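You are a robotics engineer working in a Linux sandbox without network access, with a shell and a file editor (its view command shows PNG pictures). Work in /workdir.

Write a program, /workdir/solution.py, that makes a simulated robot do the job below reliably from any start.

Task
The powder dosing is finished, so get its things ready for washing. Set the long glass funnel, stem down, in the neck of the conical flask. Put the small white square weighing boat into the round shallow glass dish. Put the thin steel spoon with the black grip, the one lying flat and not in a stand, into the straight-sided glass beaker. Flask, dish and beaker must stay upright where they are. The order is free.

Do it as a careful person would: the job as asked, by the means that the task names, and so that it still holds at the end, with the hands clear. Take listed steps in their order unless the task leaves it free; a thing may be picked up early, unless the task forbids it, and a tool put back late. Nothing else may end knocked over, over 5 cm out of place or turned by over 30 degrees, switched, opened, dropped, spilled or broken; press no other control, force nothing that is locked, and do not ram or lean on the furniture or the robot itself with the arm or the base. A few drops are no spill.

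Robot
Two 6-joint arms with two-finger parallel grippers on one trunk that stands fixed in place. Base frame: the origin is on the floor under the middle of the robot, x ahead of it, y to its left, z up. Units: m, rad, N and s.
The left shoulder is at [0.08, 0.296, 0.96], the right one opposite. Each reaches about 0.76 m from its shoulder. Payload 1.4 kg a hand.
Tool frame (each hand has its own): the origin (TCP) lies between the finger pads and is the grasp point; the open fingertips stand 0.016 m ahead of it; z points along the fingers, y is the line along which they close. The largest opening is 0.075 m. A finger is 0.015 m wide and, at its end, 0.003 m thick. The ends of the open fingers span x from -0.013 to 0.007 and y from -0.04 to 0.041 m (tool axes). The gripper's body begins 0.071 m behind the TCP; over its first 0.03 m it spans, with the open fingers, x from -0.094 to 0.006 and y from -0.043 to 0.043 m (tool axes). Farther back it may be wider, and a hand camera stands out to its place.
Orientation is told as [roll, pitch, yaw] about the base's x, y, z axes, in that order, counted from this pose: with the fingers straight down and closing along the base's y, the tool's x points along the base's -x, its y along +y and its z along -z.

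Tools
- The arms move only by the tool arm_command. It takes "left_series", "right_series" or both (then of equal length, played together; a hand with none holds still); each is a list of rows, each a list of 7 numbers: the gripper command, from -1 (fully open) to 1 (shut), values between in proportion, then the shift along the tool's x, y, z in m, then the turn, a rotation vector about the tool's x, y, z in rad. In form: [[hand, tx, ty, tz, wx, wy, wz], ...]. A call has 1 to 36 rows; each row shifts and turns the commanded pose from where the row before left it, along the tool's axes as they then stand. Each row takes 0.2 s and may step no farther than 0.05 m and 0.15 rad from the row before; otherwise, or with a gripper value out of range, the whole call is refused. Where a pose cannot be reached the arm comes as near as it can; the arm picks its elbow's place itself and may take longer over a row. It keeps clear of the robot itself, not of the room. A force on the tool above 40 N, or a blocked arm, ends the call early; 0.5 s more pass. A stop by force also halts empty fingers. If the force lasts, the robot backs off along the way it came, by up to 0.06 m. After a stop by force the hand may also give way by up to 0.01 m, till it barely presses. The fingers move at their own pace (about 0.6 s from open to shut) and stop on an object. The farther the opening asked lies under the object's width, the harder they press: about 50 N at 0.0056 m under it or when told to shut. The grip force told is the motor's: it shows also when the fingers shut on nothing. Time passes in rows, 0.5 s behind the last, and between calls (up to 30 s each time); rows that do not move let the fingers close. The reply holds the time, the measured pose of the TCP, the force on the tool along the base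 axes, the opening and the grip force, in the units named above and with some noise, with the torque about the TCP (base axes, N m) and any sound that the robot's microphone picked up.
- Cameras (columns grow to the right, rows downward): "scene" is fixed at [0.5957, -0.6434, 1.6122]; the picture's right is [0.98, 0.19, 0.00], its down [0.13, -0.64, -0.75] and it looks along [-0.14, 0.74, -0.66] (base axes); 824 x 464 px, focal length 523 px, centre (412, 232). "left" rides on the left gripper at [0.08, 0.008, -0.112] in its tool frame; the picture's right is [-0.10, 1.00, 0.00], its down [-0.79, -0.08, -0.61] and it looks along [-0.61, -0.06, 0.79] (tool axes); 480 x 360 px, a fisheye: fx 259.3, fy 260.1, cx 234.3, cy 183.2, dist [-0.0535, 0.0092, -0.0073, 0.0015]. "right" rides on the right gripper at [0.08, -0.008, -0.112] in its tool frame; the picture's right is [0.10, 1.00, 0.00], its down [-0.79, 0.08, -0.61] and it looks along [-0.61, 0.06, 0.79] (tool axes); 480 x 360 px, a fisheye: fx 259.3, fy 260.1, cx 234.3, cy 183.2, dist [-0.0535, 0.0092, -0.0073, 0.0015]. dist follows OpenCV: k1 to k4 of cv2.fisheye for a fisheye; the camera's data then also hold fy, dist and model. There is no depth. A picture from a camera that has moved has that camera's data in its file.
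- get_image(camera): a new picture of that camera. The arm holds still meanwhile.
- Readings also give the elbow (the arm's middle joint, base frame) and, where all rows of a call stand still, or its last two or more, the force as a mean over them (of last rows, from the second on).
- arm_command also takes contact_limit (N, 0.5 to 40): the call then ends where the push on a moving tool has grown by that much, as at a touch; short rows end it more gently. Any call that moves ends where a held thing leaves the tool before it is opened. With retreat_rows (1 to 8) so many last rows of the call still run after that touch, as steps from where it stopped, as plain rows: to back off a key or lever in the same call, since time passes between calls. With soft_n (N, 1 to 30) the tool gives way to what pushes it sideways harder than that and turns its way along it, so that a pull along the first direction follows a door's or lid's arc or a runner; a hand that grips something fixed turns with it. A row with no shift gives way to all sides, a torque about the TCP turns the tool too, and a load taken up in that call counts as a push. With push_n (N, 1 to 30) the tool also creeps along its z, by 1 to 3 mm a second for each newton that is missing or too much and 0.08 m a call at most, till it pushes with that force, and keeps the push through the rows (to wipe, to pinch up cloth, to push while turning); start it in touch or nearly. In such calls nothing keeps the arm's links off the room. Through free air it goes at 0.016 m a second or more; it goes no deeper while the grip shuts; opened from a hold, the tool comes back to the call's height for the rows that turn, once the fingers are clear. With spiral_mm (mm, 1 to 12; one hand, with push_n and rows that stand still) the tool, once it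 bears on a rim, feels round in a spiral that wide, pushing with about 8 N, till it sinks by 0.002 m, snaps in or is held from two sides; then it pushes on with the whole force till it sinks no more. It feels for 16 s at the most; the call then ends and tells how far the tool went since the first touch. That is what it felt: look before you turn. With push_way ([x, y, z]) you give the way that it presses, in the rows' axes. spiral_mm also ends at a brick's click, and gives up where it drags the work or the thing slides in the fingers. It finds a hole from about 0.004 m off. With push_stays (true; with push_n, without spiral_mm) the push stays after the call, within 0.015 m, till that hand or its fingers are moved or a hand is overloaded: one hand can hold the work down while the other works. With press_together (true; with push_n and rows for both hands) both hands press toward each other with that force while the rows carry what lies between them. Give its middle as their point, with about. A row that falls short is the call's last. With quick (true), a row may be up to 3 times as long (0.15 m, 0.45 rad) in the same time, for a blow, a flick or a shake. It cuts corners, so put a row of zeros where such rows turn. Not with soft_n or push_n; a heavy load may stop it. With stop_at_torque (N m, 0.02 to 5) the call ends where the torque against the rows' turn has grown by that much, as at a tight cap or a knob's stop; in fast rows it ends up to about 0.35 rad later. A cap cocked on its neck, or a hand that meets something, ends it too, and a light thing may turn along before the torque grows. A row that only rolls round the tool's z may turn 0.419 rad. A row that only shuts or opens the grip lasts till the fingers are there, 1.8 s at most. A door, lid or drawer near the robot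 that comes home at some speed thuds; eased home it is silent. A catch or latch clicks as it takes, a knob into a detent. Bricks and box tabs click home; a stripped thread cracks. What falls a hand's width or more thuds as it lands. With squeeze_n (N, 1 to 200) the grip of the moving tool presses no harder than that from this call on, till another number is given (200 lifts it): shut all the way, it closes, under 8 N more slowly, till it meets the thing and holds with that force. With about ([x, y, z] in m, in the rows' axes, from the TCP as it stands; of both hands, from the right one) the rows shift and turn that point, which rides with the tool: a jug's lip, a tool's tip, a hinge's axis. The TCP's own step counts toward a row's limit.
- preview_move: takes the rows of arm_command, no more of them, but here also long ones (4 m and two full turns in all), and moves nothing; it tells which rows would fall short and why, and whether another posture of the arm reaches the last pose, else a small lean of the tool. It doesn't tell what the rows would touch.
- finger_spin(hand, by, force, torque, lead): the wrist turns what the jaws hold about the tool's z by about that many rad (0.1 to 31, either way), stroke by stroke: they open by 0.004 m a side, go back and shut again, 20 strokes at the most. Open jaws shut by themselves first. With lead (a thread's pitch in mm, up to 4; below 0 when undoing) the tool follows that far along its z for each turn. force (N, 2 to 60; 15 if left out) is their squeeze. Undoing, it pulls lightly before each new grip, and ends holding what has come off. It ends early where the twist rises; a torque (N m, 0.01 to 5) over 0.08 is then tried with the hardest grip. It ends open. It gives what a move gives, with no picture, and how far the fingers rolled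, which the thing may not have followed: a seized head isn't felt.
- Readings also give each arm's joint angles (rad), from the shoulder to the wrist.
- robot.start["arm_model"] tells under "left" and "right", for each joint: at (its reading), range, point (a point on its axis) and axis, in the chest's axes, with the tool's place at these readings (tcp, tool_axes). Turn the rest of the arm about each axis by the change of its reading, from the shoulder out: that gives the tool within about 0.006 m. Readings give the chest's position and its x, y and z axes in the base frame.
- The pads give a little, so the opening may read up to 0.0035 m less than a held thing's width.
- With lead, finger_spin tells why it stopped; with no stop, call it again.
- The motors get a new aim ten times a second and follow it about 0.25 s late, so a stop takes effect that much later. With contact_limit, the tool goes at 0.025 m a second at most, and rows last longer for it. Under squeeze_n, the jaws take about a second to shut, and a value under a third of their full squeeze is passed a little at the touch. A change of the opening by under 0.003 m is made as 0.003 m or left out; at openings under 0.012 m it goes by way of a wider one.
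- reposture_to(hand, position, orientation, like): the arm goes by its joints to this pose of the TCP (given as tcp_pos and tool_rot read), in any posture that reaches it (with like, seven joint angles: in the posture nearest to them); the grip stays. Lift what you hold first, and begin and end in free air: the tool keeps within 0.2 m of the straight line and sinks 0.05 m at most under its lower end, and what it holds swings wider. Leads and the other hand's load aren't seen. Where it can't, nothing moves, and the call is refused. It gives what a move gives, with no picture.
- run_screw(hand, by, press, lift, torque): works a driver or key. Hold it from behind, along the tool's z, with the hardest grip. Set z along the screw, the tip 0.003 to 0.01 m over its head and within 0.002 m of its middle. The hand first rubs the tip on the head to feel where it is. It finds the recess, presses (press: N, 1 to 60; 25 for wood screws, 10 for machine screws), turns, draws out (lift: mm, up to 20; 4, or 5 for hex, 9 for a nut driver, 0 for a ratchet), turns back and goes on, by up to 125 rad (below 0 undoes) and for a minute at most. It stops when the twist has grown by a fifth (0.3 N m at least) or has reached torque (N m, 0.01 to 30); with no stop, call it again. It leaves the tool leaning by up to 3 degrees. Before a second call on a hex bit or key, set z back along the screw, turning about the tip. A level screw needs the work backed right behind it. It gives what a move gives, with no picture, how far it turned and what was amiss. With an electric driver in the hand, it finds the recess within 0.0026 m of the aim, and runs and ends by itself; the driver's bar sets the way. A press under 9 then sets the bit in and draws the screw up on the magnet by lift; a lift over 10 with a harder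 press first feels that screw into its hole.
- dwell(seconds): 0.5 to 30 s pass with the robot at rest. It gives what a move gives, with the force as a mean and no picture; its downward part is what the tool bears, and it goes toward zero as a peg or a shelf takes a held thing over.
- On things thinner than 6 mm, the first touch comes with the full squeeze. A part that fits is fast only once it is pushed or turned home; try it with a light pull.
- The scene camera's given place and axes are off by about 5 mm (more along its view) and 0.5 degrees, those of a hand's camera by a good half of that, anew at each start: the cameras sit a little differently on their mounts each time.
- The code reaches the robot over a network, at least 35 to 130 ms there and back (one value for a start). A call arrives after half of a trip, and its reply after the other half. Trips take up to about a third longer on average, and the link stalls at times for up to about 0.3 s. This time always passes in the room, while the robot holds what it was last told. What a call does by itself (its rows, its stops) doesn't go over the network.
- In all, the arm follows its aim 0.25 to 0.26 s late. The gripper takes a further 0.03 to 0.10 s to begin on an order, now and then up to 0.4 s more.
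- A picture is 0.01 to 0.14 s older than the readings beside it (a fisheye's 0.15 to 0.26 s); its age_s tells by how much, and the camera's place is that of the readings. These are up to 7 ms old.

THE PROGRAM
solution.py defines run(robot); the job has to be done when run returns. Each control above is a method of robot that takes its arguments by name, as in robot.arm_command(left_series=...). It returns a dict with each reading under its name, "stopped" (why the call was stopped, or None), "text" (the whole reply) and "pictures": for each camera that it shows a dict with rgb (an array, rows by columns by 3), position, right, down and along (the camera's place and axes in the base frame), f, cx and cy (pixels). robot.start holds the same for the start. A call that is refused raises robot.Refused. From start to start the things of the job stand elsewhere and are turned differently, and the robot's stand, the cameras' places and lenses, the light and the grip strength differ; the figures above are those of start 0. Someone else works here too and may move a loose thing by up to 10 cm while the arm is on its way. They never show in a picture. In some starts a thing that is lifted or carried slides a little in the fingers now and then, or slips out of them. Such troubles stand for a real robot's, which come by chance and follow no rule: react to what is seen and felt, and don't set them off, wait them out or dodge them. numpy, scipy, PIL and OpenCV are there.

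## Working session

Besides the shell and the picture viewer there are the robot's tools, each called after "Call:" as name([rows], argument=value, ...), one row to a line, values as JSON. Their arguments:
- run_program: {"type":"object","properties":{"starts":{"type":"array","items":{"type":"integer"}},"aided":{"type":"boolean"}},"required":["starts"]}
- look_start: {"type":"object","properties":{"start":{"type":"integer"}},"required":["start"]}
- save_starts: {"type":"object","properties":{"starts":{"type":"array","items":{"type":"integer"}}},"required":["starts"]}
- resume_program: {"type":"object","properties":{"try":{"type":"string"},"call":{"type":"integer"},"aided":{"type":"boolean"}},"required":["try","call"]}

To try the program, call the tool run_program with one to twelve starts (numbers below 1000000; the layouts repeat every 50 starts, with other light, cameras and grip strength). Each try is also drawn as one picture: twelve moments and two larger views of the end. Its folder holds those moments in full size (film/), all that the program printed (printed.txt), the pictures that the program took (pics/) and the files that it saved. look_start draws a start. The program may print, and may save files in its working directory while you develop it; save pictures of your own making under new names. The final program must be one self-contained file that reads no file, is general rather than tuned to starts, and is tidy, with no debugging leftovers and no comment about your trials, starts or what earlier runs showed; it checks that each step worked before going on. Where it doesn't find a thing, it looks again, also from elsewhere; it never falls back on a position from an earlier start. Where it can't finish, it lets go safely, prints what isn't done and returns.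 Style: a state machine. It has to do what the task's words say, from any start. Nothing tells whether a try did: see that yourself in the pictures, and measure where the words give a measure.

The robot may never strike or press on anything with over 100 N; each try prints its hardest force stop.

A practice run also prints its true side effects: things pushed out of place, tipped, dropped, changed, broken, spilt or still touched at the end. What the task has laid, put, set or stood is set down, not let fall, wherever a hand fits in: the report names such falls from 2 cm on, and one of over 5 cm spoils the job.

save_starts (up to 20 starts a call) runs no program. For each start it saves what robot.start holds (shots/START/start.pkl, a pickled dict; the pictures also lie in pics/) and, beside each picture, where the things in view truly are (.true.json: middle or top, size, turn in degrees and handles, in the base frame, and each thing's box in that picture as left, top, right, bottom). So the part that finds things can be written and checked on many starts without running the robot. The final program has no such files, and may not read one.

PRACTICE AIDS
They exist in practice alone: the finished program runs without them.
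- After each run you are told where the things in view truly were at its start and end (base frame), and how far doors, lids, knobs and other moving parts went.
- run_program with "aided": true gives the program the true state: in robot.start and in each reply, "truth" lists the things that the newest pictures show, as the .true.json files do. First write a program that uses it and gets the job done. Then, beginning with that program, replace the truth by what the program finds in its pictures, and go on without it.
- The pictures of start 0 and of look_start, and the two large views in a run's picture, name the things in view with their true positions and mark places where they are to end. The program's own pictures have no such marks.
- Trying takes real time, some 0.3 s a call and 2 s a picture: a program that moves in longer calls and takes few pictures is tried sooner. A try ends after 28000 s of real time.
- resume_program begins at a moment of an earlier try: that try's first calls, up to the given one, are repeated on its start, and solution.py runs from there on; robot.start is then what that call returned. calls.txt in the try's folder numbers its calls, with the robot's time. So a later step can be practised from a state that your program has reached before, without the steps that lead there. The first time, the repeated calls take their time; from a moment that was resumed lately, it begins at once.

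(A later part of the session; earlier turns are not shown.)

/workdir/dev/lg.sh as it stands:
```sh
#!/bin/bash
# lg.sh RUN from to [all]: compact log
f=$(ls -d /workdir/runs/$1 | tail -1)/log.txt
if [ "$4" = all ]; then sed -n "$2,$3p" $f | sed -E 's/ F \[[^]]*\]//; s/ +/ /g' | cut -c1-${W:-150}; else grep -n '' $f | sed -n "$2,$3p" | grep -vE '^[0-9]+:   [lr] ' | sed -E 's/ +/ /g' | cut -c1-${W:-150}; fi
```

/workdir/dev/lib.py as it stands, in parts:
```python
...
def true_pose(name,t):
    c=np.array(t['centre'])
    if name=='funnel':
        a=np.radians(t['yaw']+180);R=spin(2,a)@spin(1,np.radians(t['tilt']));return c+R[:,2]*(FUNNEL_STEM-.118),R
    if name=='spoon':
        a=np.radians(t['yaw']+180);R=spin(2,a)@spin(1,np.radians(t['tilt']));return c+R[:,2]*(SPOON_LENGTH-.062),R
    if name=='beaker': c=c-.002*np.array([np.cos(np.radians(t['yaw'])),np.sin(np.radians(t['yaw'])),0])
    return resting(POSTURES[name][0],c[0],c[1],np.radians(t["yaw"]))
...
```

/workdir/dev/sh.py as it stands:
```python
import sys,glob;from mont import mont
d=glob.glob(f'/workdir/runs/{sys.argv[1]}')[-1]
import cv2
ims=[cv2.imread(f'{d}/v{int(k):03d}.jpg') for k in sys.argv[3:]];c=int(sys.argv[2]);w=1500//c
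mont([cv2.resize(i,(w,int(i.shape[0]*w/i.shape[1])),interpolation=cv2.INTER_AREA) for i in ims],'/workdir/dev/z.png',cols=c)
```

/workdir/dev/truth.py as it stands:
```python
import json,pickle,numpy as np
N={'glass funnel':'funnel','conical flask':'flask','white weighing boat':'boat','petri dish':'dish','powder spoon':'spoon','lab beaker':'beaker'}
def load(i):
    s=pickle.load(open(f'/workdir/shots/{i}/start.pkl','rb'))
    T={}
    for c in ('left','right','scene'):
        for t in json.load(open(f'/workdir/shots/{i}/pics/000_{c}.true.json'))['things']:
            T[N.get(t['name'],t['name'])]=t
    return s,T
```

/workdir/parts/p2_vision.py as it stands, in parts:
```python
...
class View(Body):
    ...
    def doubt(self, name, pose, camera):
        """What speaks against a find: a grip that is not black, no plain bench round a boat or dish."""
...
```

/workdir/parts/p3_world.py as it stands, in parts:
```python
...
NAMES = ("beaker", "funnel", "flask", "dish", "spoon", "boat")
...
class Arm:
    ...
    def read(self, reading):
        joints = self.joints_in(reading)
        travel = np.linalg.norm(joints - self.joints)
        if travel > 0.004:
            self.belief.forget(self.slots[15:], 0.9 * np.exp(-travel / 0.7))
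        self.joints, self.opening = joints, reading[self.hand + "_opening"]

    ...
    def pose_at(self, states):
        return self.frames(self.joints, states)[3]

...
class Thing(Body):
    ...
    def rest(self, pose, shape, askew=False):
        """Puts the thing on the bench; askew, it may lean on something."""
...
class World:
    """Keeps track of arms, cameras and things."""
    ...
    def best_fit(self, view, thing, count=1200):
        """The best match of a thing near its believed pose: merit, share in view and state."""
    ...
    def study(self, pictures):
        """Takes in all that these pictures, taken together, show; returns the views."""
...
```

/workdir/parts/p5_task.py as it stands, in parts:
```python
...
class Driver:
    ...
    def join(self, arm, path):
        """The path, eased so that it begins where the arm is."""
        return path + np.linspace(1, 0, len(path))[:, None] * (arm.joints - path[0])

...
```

Call:
run_program(starts=[85,114,173,115,101,113,126,127,159,162], aided=true)

```text
start 85: the program ran to its end; ended at 218 s after 116 calls; force stops 0; side effects: none; picture: runs/034_start85/film.png
truly, at the start (base frame, m): glass funnel middle [0.495, 0.05, 0.934], turned 180.0 degrees; conical flask middle [0.529, -0.059, 0.982], turned 5.0 degrees; white weighing boat middle [0.39, 0.241, 0.915], turned 15.0 degrees; petri dish middle [0.526, 0.228, 0.917], turned -18.0 degrees; powder spoon middle [0.46, -0.15, 0.924], turned -179.0 degrees; lab beaker middle [0.625, -0.201, 0.957], turned 35.0 degrees; balance power key middle [0.677, 0.295, 0.959], slid to -0.0 (shut 0.0, open 0.002); balance front door middle [0.642, 0.47, 1.099], slid to 0.0 (shut 0.0, open 0.16)
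truly, at the end (base frame, m): glass funnel middle [0.527, -0.061, 1.029], turned 142.0 degrees; conical flask middle [0.529, -0.059, 0.982], turned 5.0 degrees; white weighing boat middle [0.528, 0.227, 0.919], turned -9.0 degrees; petri dish middle [0.526, 0.228, 0.917], turned -18.0 degrees; powder spoon middle [0.62, -0.195, 0.972], turned -129.0 degrees; lab beaker middle [0.625, -0.201, 0.957], turned 35.0 degrees; balance front door middle [0.642, 0.47, 1.099], slid to 0.0 (shut 0.0, open 0.16); acrylic cabinet door middle [0.708, -0.332, 1.163], turned to 0.0 degrees (shut 0.0, open 100.0)
truly, parts that move: balance power key slides from 0 (shut) to 2 (open) mm: -0 at the start, -0 to -0 on the way, -0 at the end; balance front door slides from 0 (shut) to 160 (open) mm: 0 at the start, 0 to 0 on the way, 0 at the end; acrylic cabinet door turns from 0 (shut) to 100 (open) degrees: 0 at the start, 0 to 0 on the way, 0 at the end; weighing pan slides from 0 (shut) to 3 (open) mm: 0 at the start, 0 to 0 on the way, 0 at the end; balance far door slides from 0 (shut) to 160 (open) mm: 0 at the start, 0 to 0 on the way, 0 at the end; lower acrylic tray slides from 0 (shut) to 170 (open) mm: 0 at the start, 0 to 0 on the way, 0 at the end; middle acrylic tray slides from 0 (shut) to 170 (open) mm: 0 at the start, 0 to 0 on the way, 0 at the end; balance tare key slides from 0 (shut) to 2 (open) mm: -0 at the start, -0 to -0 on the way, -0 at the end
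The boat is in the dish.
The spoon is in the beaker.
The funnel is in the flask.

start 114: the program ran to its end; ended at 251 s after 135 calls; force stops 0; side effects: none; picture: runs/034_start114/film.png
truly, at the start (base frame, m): glass funnel middle [0.495, 0.1, 0.934], turned 180.0 degrees; conical flask middle [0.711, -0.023, 0.982], turned -151.0 degrees; white weighing boat middle [0.399, 0.257, 0.915], turned 3.0 degrees; petri dish middle [0.549, 0.299, 0.917], turned -13.0 degrees; powder spoon middle [0.46, -0.1, 0.924], turned -179.0 degrees; lab beaker middle [0.589, -0.252, 0.957], turned 156.0 degrees; balance power key middle [0.677, 0.345, 0.959], slid to -0.0 (shut 0.0, open 0.002); balance front door middle [0.642, 0.52, 1.099], slid to 0.0 (shut 0.0, open 0.16)
truly, at the end (base frame, m): glass funnel middle [0.71, -0.026, 1.032], turned 137.0 degrees; conical flask middle [0.711, -0.022, 0.982], turned -151.0 degrees; white weighing boat middle [0.552, 0.299, 0.919], turned -2.0 degrees; petri dish middle [0.549, 0.299, 0.917], turned -13.0 degrees; powder spoon middle [0.583, -0.251, 0.972], turned -130.0 degrees; lab beaker middle [0.589, -0.252, 0.957], turned 156.0 degrees; balance front door middle [0.642, 0.52, 1.099], slid to 0.0 (shut 0.0, open 0.16); acrylic cabinet door middle [0.708, -0.282, 1.163], turned to 0.0 degrees (shut 0.0, open 100.0)
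truly, parts that move: balance power key slides from 0 (shut) to 2 (open) mm: -0 at the start, -0 to -0 on the way, -0 at the end; balance front door slides from 0 (shut) to 160 (open) mm: 0 at the start, 0 to 0 on the way, 0 at the end; acrylic cabinet door turns from 0 (shut) to 100 (open) degrees: 0 at the start, 0 to 0 on the way, 0 at the end; weighing pan slides from 0 (shut) to 3 (open) mm: 0 at the start, 0 to 0 on the way, 0 at the end; balance tare key slides from 0 (shut) to 2 (open) mm: -0 at the start, -0 to -0 on the way, -0 at the end; balance calibrate key slides from 0 (shut) to 2 (open) mm: -0 at the start, -0 to -0 on the way, -0 at the end; balance print key slides from 0 (shut) to 2 (open) mm: -0 at the start, -0 to -0 on the way, -0 at the end; middle acrylic tray slides from 0 (shut) to 170 (open) mm: 0 at the start, 0 to 0 on the way, 0 at the end
The boat is in the dish.
The spoon is in the beaker.
The funnel is in the flask.

start 173: the program ran to its end; ended at 229 s after 124 calls; force stops 0; side effects: none; picture: runs/034_start173/film.png
truly, at the start (base frame, m): glass funnel middle [0.495, 0.05, 0.934], turned 180.0 degrees; conical flask middle [0.618, -0.128, 0.982], turned -81.0 degrees; white weighing boat middle [0.519, 0.332, 0.915], turned -67.0 degrees; petri dish middle [0.497, 0.183, 0.917], turned -111.0 degrees; powder spoon middle [0.46, -0.15, 0.924], turned -179.0 degrees; lab beaker middle [0.625, -0.264, 0.957], turned 174.0 degrees; balance power key middle [0.677, 0.295, 0.959], slid to -0.0 (shut 0.0, open 0.002); balance front door middle [0.642, 0.47, 1.099], slid to 0.0 (shut 0.0, open 0.16)
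truly, at the end (base frame, m): glass funnel middle [0.616, -0.127, 1.029], turned 141.0 degrees; conical flask middle [0.619, -0.126, 0.982], turned -82.0 degrees; white weighing boat middle [0.497, 0.182, 0.919], turned -105.0 degrees; petri dish middle [0.497, 0.183, 0.917], turned -111.0 degrees; powder spoon middle [0.625, -0.263, 0.974], turned -135.0 degrees; lab beaker middle [0.625, -0.264, 0.957], turned 174.0 degrees; balance front door middle [0.642, 0.47, 1.099], slid to 0.0 (shut 0.0, open 0.16); acrylic cabinet door middle [0.708, -0.332, 1.163], turned to 0.0 degrees (shut 0.0, open 100.0)
truly, parts that move: balance power key slides from 0 (shut) to 2 (open) mm: -0 at the start, -0 to -0 on the way, -0 at the end; balance front door slides from 0 (shut) to 160 (open) mm: 0 at the start, 0 to 0 on the way, 0 at the end; acrylic cabinet door turns from 0 (shut) to 100 (open) degrees: 0 at the start, 0 to 0 on the way, 0 at the end; weighing pan slides from 0 (shut) to 3 (open) mm: 0 at the start, 0 to 0 on the way, 0 at the end; balance far door slides from 0 (shut) to 160 (open) mm: 0 at the start, 0 to 0 on the way, 0 at the end; balance tare key slides from 0 (shut) to 2 (open) mm: -0 at the start, -0 to -0 on the way, -0 at the end; lower acrylic tray slides from 0 (shut) to 170 (open) mm: 0 at the start, 0 to 0 on the way, 0 at the end; balance calibrate key slides from 0 (shut) to 2 (open) mm: -0 at the start, -0 to -0 on the way, -0 at the end
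The boat is in the dish.
The spoon is in the beaker.
The funnel is in the flask.

start 115: the program ran to its end; ended at 227 s after 128 calls; force stops 0; side effects: none; picture: runs/034_start115/film.png
truly, at the start (base frame, m): glass funnel middle [0.545, -0.1, 0.934], turned 180.0 degrees; conical flask middle [0.753, -0.189, 0.982], turned 97.0 degrees; white weighing boat middle [0.434, 0.203, 0.915], turned -95.0 degrees; petri dish middle [0.481, 0.021, 0.917], turned -21.0 degrees; powder spoon middle [0.51, -0.3, 0.924], turned -179.0 degrees; lab beaker middle [0.612, -0.374, 0.957], turned -75.0 degrees; balance power key middle [0.727, 0.145, 0.959], slid to -0.0 (shut 0.0, open 0.002)
truly, at the end (base frame, m): glass funnel middle [0.753, -0.187, 1.029], turned 153.0 degrees; conical flask middle [0.753, -0.189, 0.982], turned 97.0 degrees; white weighing boat middle [0.481, 0.021, 0.919], turned -122.0 degrees; petri dish middle [0.481, 0.021, 0.917], turned -21.0 degrees; powder spoon middle [0.616, -0.377, 0.974], turned 164.0 degrees; lab beaker middle [0.611, -0.374, 0.957], turned -75.0 degrees; balance front door middle [0.692, 0.32, 1.099], slid to 0.0 (shut 0.0, open 0.16)
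truly, parts that move: balance power key slides from 0 (shut) to 2 (open) mm: -0 at the start, -0 to -0 on the way, -0 at the end; balance front door slides from 0 (shut) to 160 (open) mm: 0 at the start, 0 to 0 on the way, 0 at the end; weighing pan slides from 0 (shut) to 3 (open) mm: 0 at the start, 0 to 0 on the way, 0 at the end; balance tare key slides from 0 (shut) to 2 (open) mm: -0 at the start, -0 to -0 on the way, -0 at the end; balance calibrate key slides from 0 (shut) to 2 (open) mm: -0 at the start, -0 to -0 on the way, -0 at the end; balance print key slides from 0 (shut) to 2 (open) mm: -0 at the start, -0 to -0 on the way, -0 at the end; acrylic cabinet door turns from 0 (shut) to 100 (open) degrees: 0 at the start, 0 to 0 on the way, 0 at the end; lower acrylic tray slides from 0 (shut) to 170 (open) mm: 0 at the start, 0 to 0 on the way, 0 at the end
The boat is in the dish.
The spoon is in the beaker.
The funnel is in the flask.

start 101: the program ran to its end; ended at 215 s after 119 calls; force stops 0; side effects: none; picture: runs/034_start101/film.png
truly, at the start (base frame, m): glass funnel middle [0.495, 0.05, 0.934], turned 180.0 degrees; conical flask middle [0.704, -0.015, 0.982], turned -172.0 degrees; white weighing boat middle [0.519, 0.387, 0.915], turned 156.0 degrees; petri dish middle [0.485, 0.261, 0.917], turned -15.0 degrees; powder spoon middle [0.46, -0.15, 0.924], turned -179.0 degrees; lab beaker middle [0.574, -0.067, 0.957], turned 83.0 degrees; balance front door middle [0.642, 0.47, 1.099], slid to 0.0 (shut 0.0, open 0.16)
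truly, at the end (base frame, m): glass funnel middle [0.7, -0.021, 1.032], turned 157.0 degrees; conical flask middle [0.706, -0.017, 0.982], turned -173.0 degrees; white weighing boat middle [0.486, 0.259, 0.919], turned 176.0 degrees; petri dish middle [0.485, 0.261, 0.917], turned -15.0 degrees; powder spoon middle [0.572, -0.066, 0.972], turned -157.0 degrees; lab beaker middle [0.574, -0.067, 0.957], turned 83.0 degrees; balance front door middle [0.642, 0.47, 1.099], slid to 0.0 (shut 0.0, open 0.16); acrylic cabinet door middle [0.708, -0.332, 1.163], turned to 0.0 degrees (shut 0.0, open 100.0)
truly, parts that move: balance front door slides from 0 (shut) to 160 (open) mm: 0 at the start, 0 to 0 on the way, 0 at the end; acrylic cabinet door turns from 0 (shut) to 100 (open) degrees: 0 at the start, 0 to 0 on the way, 0 at the end; weighing pan slides from 0 (shut) to 3 (open) mm: 0 at the start, 0 to 0 on the way, 0 at the end; balance far door slides from 0 (shut) to 160 (open) mm: 0 at the start, 0 to 0 on the way, 0 at the end; lower acrylic tray slides from 0 (shut) to 170 (open) mm: 0 at the start, 0 to 0 on the way, 0 at the end; balance power key slides from 0 (shut) to 2 (open) mm: -0 at the start, -0 to -0 on the way, -0 at the end; balance tare key slides from 0 (shut) to 2 (open) mm: -0 at the start, -0 to -0 on the way, -0 at the end; middle acrylic tray slides from 0 (shut) to 170 (open) mm: 0 at the start, 0 to 0 on the way, 0 at the end
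The boat is in the dish.
The spoon is in the beaker.
The funnel is in the flask.

start 113: the program ran to its end; ended at 451 s after 200 calls; force stops 0; side effects: none; picture: runs/034_start113/film.png
truly, at the start (base frame, m): glass funnel middle [0.545, 0.0, 0.934], turned 180.0 degrees; conical flask middle [0.682, -0.214, 0.982], turned -166.0 degrees; white weighing boat middle [0.437, 0.317, 0.915], turned -138.0 degrees; petri dish middle [0.699, 0.136, 0.917], turned -88.0 degrees; powder spoon middle [0.51, -0.2, 0.924], turned -179.0 degrees; lab beaker middle [0.591, -0.336, 0.957], turned 161.0 degrees; balance power key middle [0.727, 0.245, 0.959], slid to -0.0 (shut 0.0, open 0.002)
truly, at the end (base frame, m): glass funnel middle [0.682, -0.214, 1.029], turned 74.0 degrees; conical flask middle [0.682, -0.214, 0.982], turned -165.0 degrees; white weighing boat middle [0.699, 0.135, 0.919], turned 164.0 degrees; petri dish middle [0.699, 0.136, 0.917], turned -88.0 degrees; powder spoon middle [0.587, -0.335, 0.972], turned -175.0 degrees; lab beaker middle [0.591, -0.335, 0.957], turned 161.0 degrees; balance front door middle [0.692, 0.42, 1.099], slid to 0.0 (shut 0.0, open 0.16)
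truly, parts that move: balance power key slides from 0 (shut) to 2 (open) mm: -0 at the start, -0 to -0 on the way, -0 at the end; balance front door slides from 0 (shut) to 160 (open) mm: 0 at the start, 0 to 0 on the way, 0 at the end; balance tare key slides from 0 (shut) to 2 (open) mm: -0 at the start, -0 to -0 on the way, -0 at the end; weighing pan slides from 0 (shut) to 3 (open) mm: 0 at the start, 0 to 0 on the way, 0 at the end; balance calibrate key slides from 0 (shut) to 2 (open) mm: -0 at the start, -0 to -0 on the way, -0 at the end; balance print key slides from 0 (shut) to 2 (open) mm: -0 at the start, -0 to -0 on the way, -0 at the end; acrylic cabinet door turns from 0 (shut) to 100 (open) degrees: 0 at the start, 0 to 0 on the way, -0 at the end; lower acrylic tray slides from 0 (shut) to 170 (open) mm: 0 at the start, 0 to 0 on the way, 0 at the end
Could not lift the thing: the right arm stopped: stopped in row 7 (right hand): the held thing left the tool; the commanded pose is now the measured one
The boat is in the dish.
The spoon is in the beaker.
The funnel is in the flask.

start 126: the program ran to its end; ended at 229 s after 125 calls; force stops 0; side effects: none; picture: runs/034_start126/film.png
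truly, at the start (base frame, m): glass funnel middle [0.545, 0.1, 0.934], turned 180.0 degrees; conical flask middle [0.653, -0.06, 0.982], turned 15.0 degrees; white weighing boat middle [0.525, 0.296, 0.915], turned 19.0 degrees; petri dish middle [0.634, 0.225, 0.917], turned -158.0 degrees; powder spoon middle [0.51, -0.1, 0.924], turned -179.0 degrees; lab beaker middle [0.552, -0.243, 0.957], turned 90.0 degrees; balance power key middle [0.727, 0.345, 0.959], slid to -0.0 (shut 0.0, open 0.002)
truly, at the end (base frame, m): glass funnel middle [0.651, -0.061, 1.029], turned 165.0 degrees; conical flask middle [0.653, -0.06, 0.982], turned 15.0 degrees; white weighing boat middle [0.636, 0.222, 0.919], turned -7.0 degrees; petri dish middle [0.634, 0.225, 0.917], turned -159.0 degrees; powder spoon middle [0.55, -0.241, 0.972], turned -150.0 degrees; lab beaker middle [0.552, -0.243, 0.957], turned 90.0 degrees
truly, parts that move: balance power key slides from 0 (shut) to 2 (open) mm: -0 at the start, -0 to -0 on the way, -0 at the end; balance front door slides from 0 (shut) to 160 (open) mm: 0 at the start, 0 to 0 on the way, 0 at the end; weighing pan slides from 0 (shut) to 3 (open) mm: 0 at the start, 0 to 0 on the way, 0 at the end; balance far door slides from 0 (shut) to 160 (open) mm: 0 at the start, 0 to 0 on the way, 0 at the end; balance tare key slides from 0 (shut) to 2 (open) mm: -0 at the start, -0 to -0 on the way, -0 at the end; balance calibrate key slides from 0 (shut) to 2 (open) mm: -0 at the start, -0 to -0 on the way, -0 at the end; balance print key slides from 0 (shut) to 2 (open) mm: -0 at the start, -0 to -0 on the way, -0 at the end; acrylic cabinet door turns from 0 (shut) to 100 (open) degrees: 0 at the start, 0 to 0 on the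 way, 0 at the end
The boat is in the dish.
The spoon is in the beaker.
The funnel is in the flask.

start 127: the program ran to its end; ended at 227 s after 122 calls; force stops 0; side effects: none; picture: runs/034_start127/film.png
truly, at the start (base frame, m): glass funnel middle [0.495, 0.05, 0.934], turned 180.0 degrees; conical flask middle [0.736, -0.018, 0.982], turned 102.0 degrees; white weighing boat middle [0.522, 0.362, 0.915], turned 151.0 degrees; petri dish middle [0.591, 0.169, 0.917], turned 127.0 degrees; powder spoon middle [0.46, -0.15, 0.924], turned -179.0 degrees; lab beaker middle [0.473, -0.231, 0.957], turned 155.0 degrees; balance power key middle [0.677, 0.295, 0.959], slid to -0.0 (shut 0.0, open 0.002); balance front door middle [0.642, 0.47, 1.099], slid to 0.0 (shut 0.0, open 0.16); balance tare key middle [0.717, 0.295, 0.959], slid to -0.0 (shut 0.0, open 0.002)
truly, at the end (base frame, m): glass funnel middle [0.736, -0.019, 1.029], turned 159.0 degrees; conical flask middle [0.736, -0.019, 0.982], turned 101.0 degrees; white weighing boat middle [0.591, 0.168, 0.919], turned 166.0 degrees; petri dish middle [0.591, 0.169, 0.917], turned 127.0 degrees; powder spoon middle [0.47, -0.231, 0.971], turned -170.0 degrees; lab beaker middle [0.473, -0.231, 0.957], turned 155.0 degrees; balance front door middle [0.642, 0.47, 1.099], slid to 0.0 (shut 0.0, open 0.16); balance power key middle [0.677, 0.295, 0.959], slid to -0.0 (shut 0.0, open 0.002); acrylic cabinet door middle [0.708, -0.332, 1.163], turned to 0.0 degrees (shut 0.0, open 100.0); balance tare key middle [0.717, 0.295, 0.959], slid to -0.0 (shut 0.0, open 0.002)
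truly, parts that move: balance power key slides from 0 (shut) to 2 (open) mm: -0 at the start, -0 to -0 on the way, -0 at the end; balance front door slides from 0 (shut) to 160 (open) mm: 0 at the start, 0 to 0 on the way, 0 at the end; balance tare key slides from 0 (shut) to 2 (open) mm: -0 at the start, -0 to -0 on the way, -0 at the end; acrylic cabinet door turns from 0 (shut) to 100 (open) degrees: 0 at the start, 0 to 0 on the way, 0 at the end; weighing pan slides from 0 (shut) to 3 (open) mm: 0 at the start, 0 to 0 on the way, 0 at the end; balance far door slides from 0 (shut) to 160 (open) mm: 0 at the start, 0 to 0 on the way, 0 at the end; balance calibrate key slides from 0 (shut) to 2 (open) mm: -0 at the start, -0 to -0 on the way, -0 at the end; balance print key slides from 0 (shut) to 2 (open) mm: -0 at the start, -0 to -0 on the way, -0 at the end
The boat is in the dish.
The spoon is in the beaker.
The funnel is in the flask.

start 159: the program ran to its end; ended at 220 s after 119 calls; force stops 0; side effects: none; picture: runs/034_start159/film.png
truly, at the start (base frame, m): glass funnel middle [0.495, -0.05, 0.934], turned 180.0 degrees; conical flask middle [0.519, -0.162, 0.982], turned -112.0 degrees; white weighing boat middle [0.531, 0.244, 0.915], turned 82.0 degrees; petri dish middle [0.456, 0.059, 0.917], turned -176.0 degrees; powder spoon middle [0.46, -0.25, 0.924], turned -179.0 degrees; lab beaker middle [0.497, -0.342, 0.957], turned 35.0 degrees; balance front door middle [0.642, 0.37, 1.099], slid to 0.0 (shut 0.0, open 0.16); balance power key middle [0.677, 0.195, 0.959], slid to -0.0 (shut 0.0, open 0.002); analytical balance cord middle [0.578, 0.602, 0.919]; balance tare key middle [0.717, 0.195, 0.959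], slid to -0.0 (shut 0.0, open 0.002); analytical balance middle [0.737, 0.342, 1.072], turned -90.0 degrees; glass vial middle [0.737, 0.378, 1.034], turned -90.0 degrees; weighing pan middle [0.737, 0.379, 0.998], slid to 0.0 (shut 0.0, open 0.003)
truly, at the end (base frame, m): glass funnel middle [0.513, -0.166, 1.032], turned 165.0 degrees; conical flask middle [0.519, -0.162, 0.982], turned -112.0 degrees; white weighing boat middle [0.455, 0.057, 0.919], turned 59.0 degrees; petri dish middle [0.456, 0.059, 0.917], turned -176.0 degrees; powder spoon middle [0.495, -0.342, 0.972], turned 179.0 degrees; lab beaker middle [0.497, -0.342, 0.957], turned 35.0 degrees; balance front door middle [0.642, 0.37, 1.099], slid to 0.0 (shut 0.0, open 0.16); acrylic cabinet door middle [0.708, -0.432, 1.163], turned to 0.0 degrees (shut 0.0, open 100.0)
truly, parts that move: balance front door slides from 0 (shut) to 160 (open) mm: 0 at the start, 0 to 0 on the way, 0 at the end; balance power key slides from 0 (shut) to 2 (open) mm: -0 at the start, -0 to -0 on the way, -0 at the end; balance tare key slides from 0 (shut) to 2 (open) mm: -0 at the start, -0 to -0 on the way, -0 at the end; weighing pan slides from 0 (shut) to 3 (open) mm: 0 at the start, 0 to 0 on the way, 0 at the end; acrylic cabinet door turns from 0 (shut) to 100 (open) degrees: 0 at the start, 0 to 0 on the way, 0 at the end; balance far door slides from 0 (shut) to 160 (open) mm: 0 at the start, 0 to 0 on the way, 0 at the end; balance calibrate key slides from 0 (shut) to 2 (open) mm: -0 at the start, -0 to -0 on the way, -0 at the end; balance print key slides from 0 (shut) to 2 (open) mm: -0 at the start, -0 to -0 on the way, -0 at the end
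The boat is in the dish.
The spoon is in the beaker.
The funnel is in the flask.

start 162: the program ran to its end; ended at 451 s after 218 calls; force stops 0; side effects: none; picture: runs/034_start162/film.png
truly, at the start (base frame, m): glass funnel middle [0.495, 0.0, 0.934], turned 180.0 degrees; conical flask middle [0.701, 0.006, 0.982], turned 127.0 degrees; white weighing boat middle [0.578, 0.221, 0.915], turned -170.0 degrees; petri dish middle [0.479, 0.219, 0.917], turned 13.0 degrees; powder spoon middle [0.46, -0.2, 0.924], turned -179.0 degrees; lab beaker middle [0.577, -0.306, 0.957], turned -98.0 degrees; balance front door middle [0.642, 0.42, 1.099], slid to 0.0 (shut 0.0, open 0.16); balance power key middle [0.677, 0.245, 0.959], slid to -0.0 (shut 0.0, open 0.002); balance tare key middle [0.717, 0.245, 0.959], slid to -0.0 (shut 0.0, open 0.002); analytical balance middle [0.737, 0.392, 1.072], turned -90.0 degrees
truly, at the end (base frame, m): glass funnel middle [0.707, 0.008, 1.032], turned 175.0 degrees; conical flask middle [0.701, 0.006, 0.982], turned 127.0 degrees; white weighing boat middle [0.578, 0.221, 0.915], turned -170.0 degrees; petri dish middle [0.479, 0.219, 0.917], turned 13.0 degrees; powder spoon middle [0.574, -0.306, 0.972], turned -136.0 degrees; lab beaker middle [0.577, -0.306, 0.957], turned -98.0 degrees; balance front door middle [0.642, 0.42, 1.099], slid to 0.0 (shut 0.0, open 0.16); balance power key middle [0.677, 0.245, 0.959], slid to -0.0 (shut 0.0, open 0.002); acrylic cabinet door middle [0.708, -0.382, 1.163], turned to 0.0 degrees (shut 0.0, open 100.0)
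truly, parts that move: balance front door slides from 0 (shut) to 160 (open) mm: 0 at the start, 0 to 0 on the way, 0 at the end; balance power key slides from 0 (shut) to 2 (open) mm: -0 at the start, -0 to -0 on the way, -0 at the end; balance tare key slides from 0 (shut) to 2 (open) mm: -0 at the start, -0 to -0 on the way, -0 at the end; acrylic cabinet door turns from 0 (shut) to 100 (open) degrees: 0 at the start, 0 to 0 on the way, 0 at the end; weighing pan slides from 0 (shut) to 3 (open) mm: 0 at the start, 0 to 0 on the way, 0 at the end; balance calibrate key slides from 0 (shut) to 2 (open) mm: -0 at the start, -0 to -0 on the way, -0 at the end; balance print key slides from 0 (shut) to 2 (open) mm: -0 at the start, -0 to -0 on the way, -0 at the end; lower acrylic tray slides from 0 (shut) to 170 (open) mm: 0 at the start, 0 to 0 on the way, 0 at the end
Could not bring the hand over the thing: the boat is not there
Could not pick the next thing, the hand and the grip: no way to take the boat as things show
Could not pick the next thing, the hand and the grip: no way to take the boat as things show
NOT DONE: the boat has not been seen in the dish.
The spoon is in the beaker.
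The funnel is in the flask.
```

```bash
cd /workdir/dev; W=210 ./lg.sh 034_start162 1 75
```

```text
1:== RAISE call 0
2:v0 scene bea .49F,.28TAKEN,.50 fun .53F,.31TAKEN,.53 fla .54F,.32TAKEN,.54 dis .46F,.31TAKEN,.58 spo .57F,.19TAKEN,.57 boa .25? |
5:== SURVEY call 2
6:v1 scene bea .50 fun .52 fla .54 dis .58 spo .57 boa .27? |
7:v2 left bea .25(.7),.26(.7) fun .51 fla .46 dis .59 spo .55(.8) boa .29? |
8:v3 right bea .43 fun .43 fla .35(.7) dis .37(.8) spo .50,.49 boa .10? |
10:v4 left fun .51 fla .53(.5) dis .58 boa .24? |
11:v5 scene bea .51 fun .53 fla .54 dis .58 spo .57 boa .28? |
14:v6 right bea .45 fun .46 fla .49(.5) dis .41(.3) spo .51 boa .05? |
15:v7 scene bea .51 fun .46(.3) fla .54 spo .53(.6) boa .23? |
18:v8 right bea .48 fun .46 fla .37 dis .54 spo .55(.7) boa .14? |
19:v9 scene bea .50 fun .50(.7) fla .55 dis .58(.3) spo .58 boa .24? |
22:v10 right fun .49(.8) fla .41(.9) dis .56 boa .16? |
23:v11 scene bea .49 fun .53 fla .54 dis .52(.4) spo .58 boa .25? |
26:v12 left fun .46(.5) fla .48 dis .60 boa .15? |
27:v13 scene bea .50 fun .52 fla .54 dis .59 spo .57 boa .30? |
30:v14 right bea .33(.4) fun .41(.7) fla .30,.31 spo .51 boa .09? |
31:v15 scene bea .50 fun .46(.5) fla .54 dis .59(.8) spo .57(.4) boa .25? |
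34:v16 right bea .44 fun .43(.9) fla .54(.4) dis .49(.3) spo .49 boa .15? |
35:v17 scene bea .48 fun .51 fla .54 dis .54(.4) spo .58 boa .25? |
36:== CHOOSE call 32
38:spoon 0.0188 right
39:== PREPARE call 33
40:v18 scene bea .50 fun .52 fla .54 dis .59 spo .57 boa .25? |
42:v19 left bea .49 fla .49(.3) spo .63 boa .19? |
43:== APPROACH call 36
46:v20 scene bea .50 fla .49(.8) spo .57 boa .22? |
47:v21 right bea .40(.8) fun .43(.8) fla .31(.7) spo .53(.8) boa .17? |
48:== GRASP call 40
50:v22 right bea .35(.7) fun .42(.7) fla .30(.7),.27? spo .52(.9) boa .13? |
52:v23 right bea .34(.7) fun .40(.7) fla .32(.7),.30? spo .52(.9) boa .11? |
55: settled [-0.8 -0.4 -0.5]
57:== LIFT call 47
59:== CARRY call 48
60:0.0195 [0.6922 0.384 0. ]
63:== ALIGN call 50
64:v24 left bea .47 fla .47(.3) spo .55(.5) boa .19? | spo tip[ -4. -5. 146.] err[-0. 2. -0.] tilt 23/22
65:v25 scene bea .48(.6) fun .37(.4) fla .40(.4) dis .59(.6) boa .26? | spo tip[ -4. -5. 146.] err[-0. 2. -0.] tilt 23/22
66:v26 right fla .22(.4),.21(.4) boa .03? | spo tip[ -4. -5. 146.] err[-0. 2. -0.] tilt 23/22
68: settled [ 1. 1.3 -0.8]
69:v27 left bea .46 fla .47(.3) spo .58(.6) boa .20? | spo tip[ 1. -3. 116.] err[-0. 2. -1.] tilt 22/21
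70:v28 scene bea .44(.5) fun .52(.8) fla .45(.7) dis .60(.6) boa .28? | spo tip[ 1. -3. 116.] err[-0. 2. -1.] tilt 22/21
71:v29 right fla .37(.5) boa .12? | spo tip[ 1. -3. 116.] err[-0. 2. -1.] tilt 22/21
72:== LOWER call 57
74:v30 left bea .46 fla .48(.3) spo .59(.6) boa .18? | spo tip[-8. -4. 74.] err[ 0. -2. -1.] tilt 22/21
```

```bash
cd /workdir/dev; python sh.py 034_start162 2 1 2 5 6
```

```text
(no output)
```

View /workdir/dev/z.png

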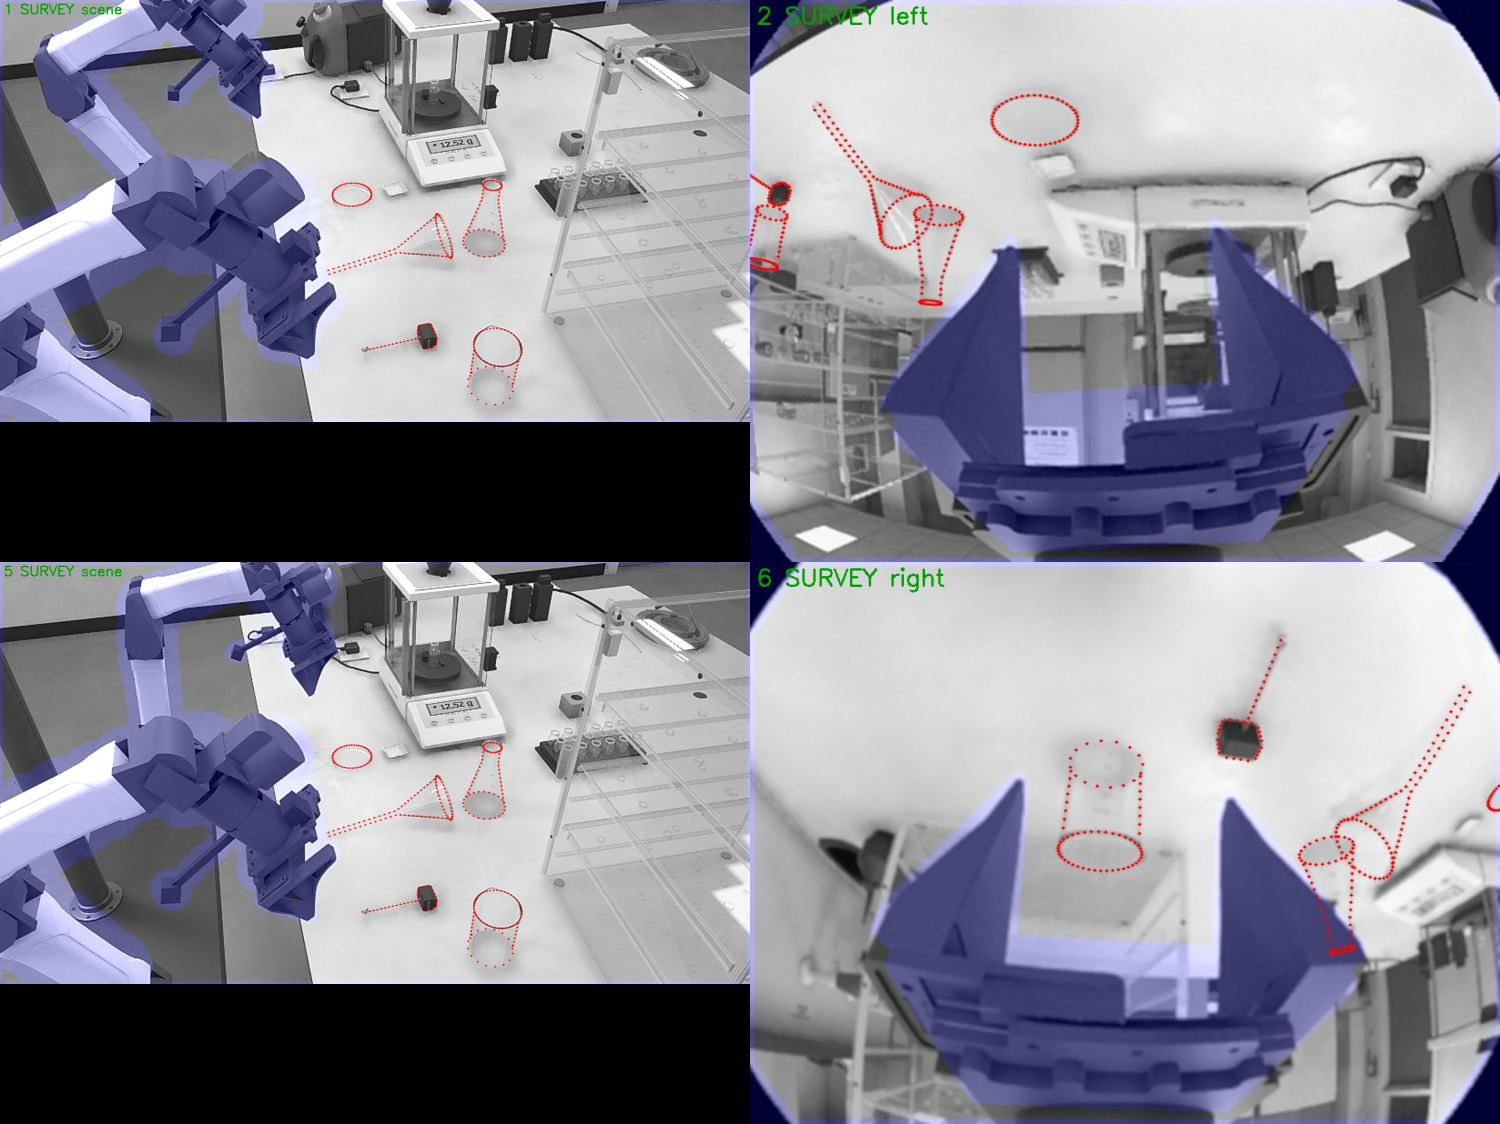

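```bash
cd /workdir/dev; cat > t57.py <<'E'
import sys,numpy as np,glob,lib,cv2
cv2.setNumThreads(1)
from truth import load
G={};exec(''.join(open(f).read() for f in sorted(glob.glob(f'/workdir/parts/p*.py'))),G);globals().update({k:v for k,v in G.items() if not k.startswith('__')})
for i in map(int,sys.argv[1:]):
    start,T=load(i)
    W=World(type('r',(),{'start':start}));v,=W.study({'scene':start['pictures']['scene']});row=[]
    for n in NAMES:
        t=W.trial;t.name=n;t.rest(lib.true_pose(n,T[n]),n)
        m,sh,st=W.best_fit(v,t)
        if st is None: row.append(f'{n} 0 0 0');continue
        d=v.doubt(n,t.pose_at(st),v.pose_at(st))
        row.append(f'{n} {m:.2f} {sh:.2f} {float(d):.2f}')
    print(i,*row,flush=True)
E
L=$(ls ../shots | sort -n); A=$(echo "$L" | awk 'NR%2'); B=$(echo "$L" | awk 'NR%2==0'); export OMP_NUM_THREADS=1 OPENBLAS_NUM_THREADS=1; (python t57.py $A > a.txt & python t57.py $B > b.txt; wait); cat a.txt b.txt | sort -n > c.txt; python - <<'E'
import numpy as np
R=[l.split() for l in open('c.txt')]
for k in range(6):
    n=R[0][1+4*k];v=np.array([[float(x) for x in r[2+4*k:5+4*k]] for r in R]);ids=np.array([int(r[0]) for r in R])
    m=v[:,1]>.75;net=v[:,0]-v[:,2];o=np.argsort(np.where(m,net,9))[:9]
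    print(n,m.sum(),'median',np.median(v[m],0),'low:',[(int(ids[j]),float(v[j,0]),float(v[j,2])) for j in o])
E
```

```text
beaker 119 median [0.53 1.   0.  ] low: [(23, 0.42, 0.0), (34, 0.42, 0.0), (131, 0.42, 0.0), (8, 0.43, 0.0), (171, 0.45, 0.0), (201, 0.46, 0.0), (165, 0.46, 0.0), (9, 0.47, 0.0), (109, 0.47, 0.0)]
funnel 120 median [0.53 1.   0.  ] low: [(125, 0.42, 0.0), (163, 0.42, 0.0), (170, 0.43, 0.0), (28, 0.44, 0.0), (120, 0.44, 0.0), (128, 0.45, 0.0), (31, 0.45, 0.0), (10, 0.46, 0.0), (167, 0.46, 0.0)]
flask 120 median [0.56 1.   0.  ] low: [(115, 0.34, 0.0), (111, 0.41, 0.0), (107, 0.45, 0.0), (185, 0.46, 0.0), (186, 0.46, 0.0), (131, 0.48, 0.0), (159, 0.48, 0.0), (100, 0.49, 0.0), (155, 0.49, 0.0)]
dish 120 median [0.66 1.   0.  ] low: [(139, 0.57, 0.3), (130, 0.5, 0.15), (126, 0.53, 0.1), (26, 0.59, 0.13), (3, 0.59, 0.12), (162, 0.59, 0.12), (164, 0.49, 0.0), (106, 0.55, 0.06), (113, 0.55, 0.06)]
spoon 117 median [0.58 1.   0.  ] low: [(185, 0.49, 0.38), (159, 0.5, 0.29), (186, 0.52, 0.11), (173, 0.5, 0.0), (181, 0.51, 0.0), (6, 0.52, 0.0), (14, 0.52, 0.0), (11, 0.52, 0.0), (132, 0.52, 0.0)]
boat 118 median [0.465 1.    0.   ] low: [(165, 0.41, 0.31), (33, 0.38, 0.17), (162, 0.47, 0.25), (15, 0.45, 0.21), (12, 0.43, 0.18), (174, 0.34, 0.09), (113, 0.36, 0.1), (30, 0.28, 0.01), (19, 0.42, 0.15)]
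```

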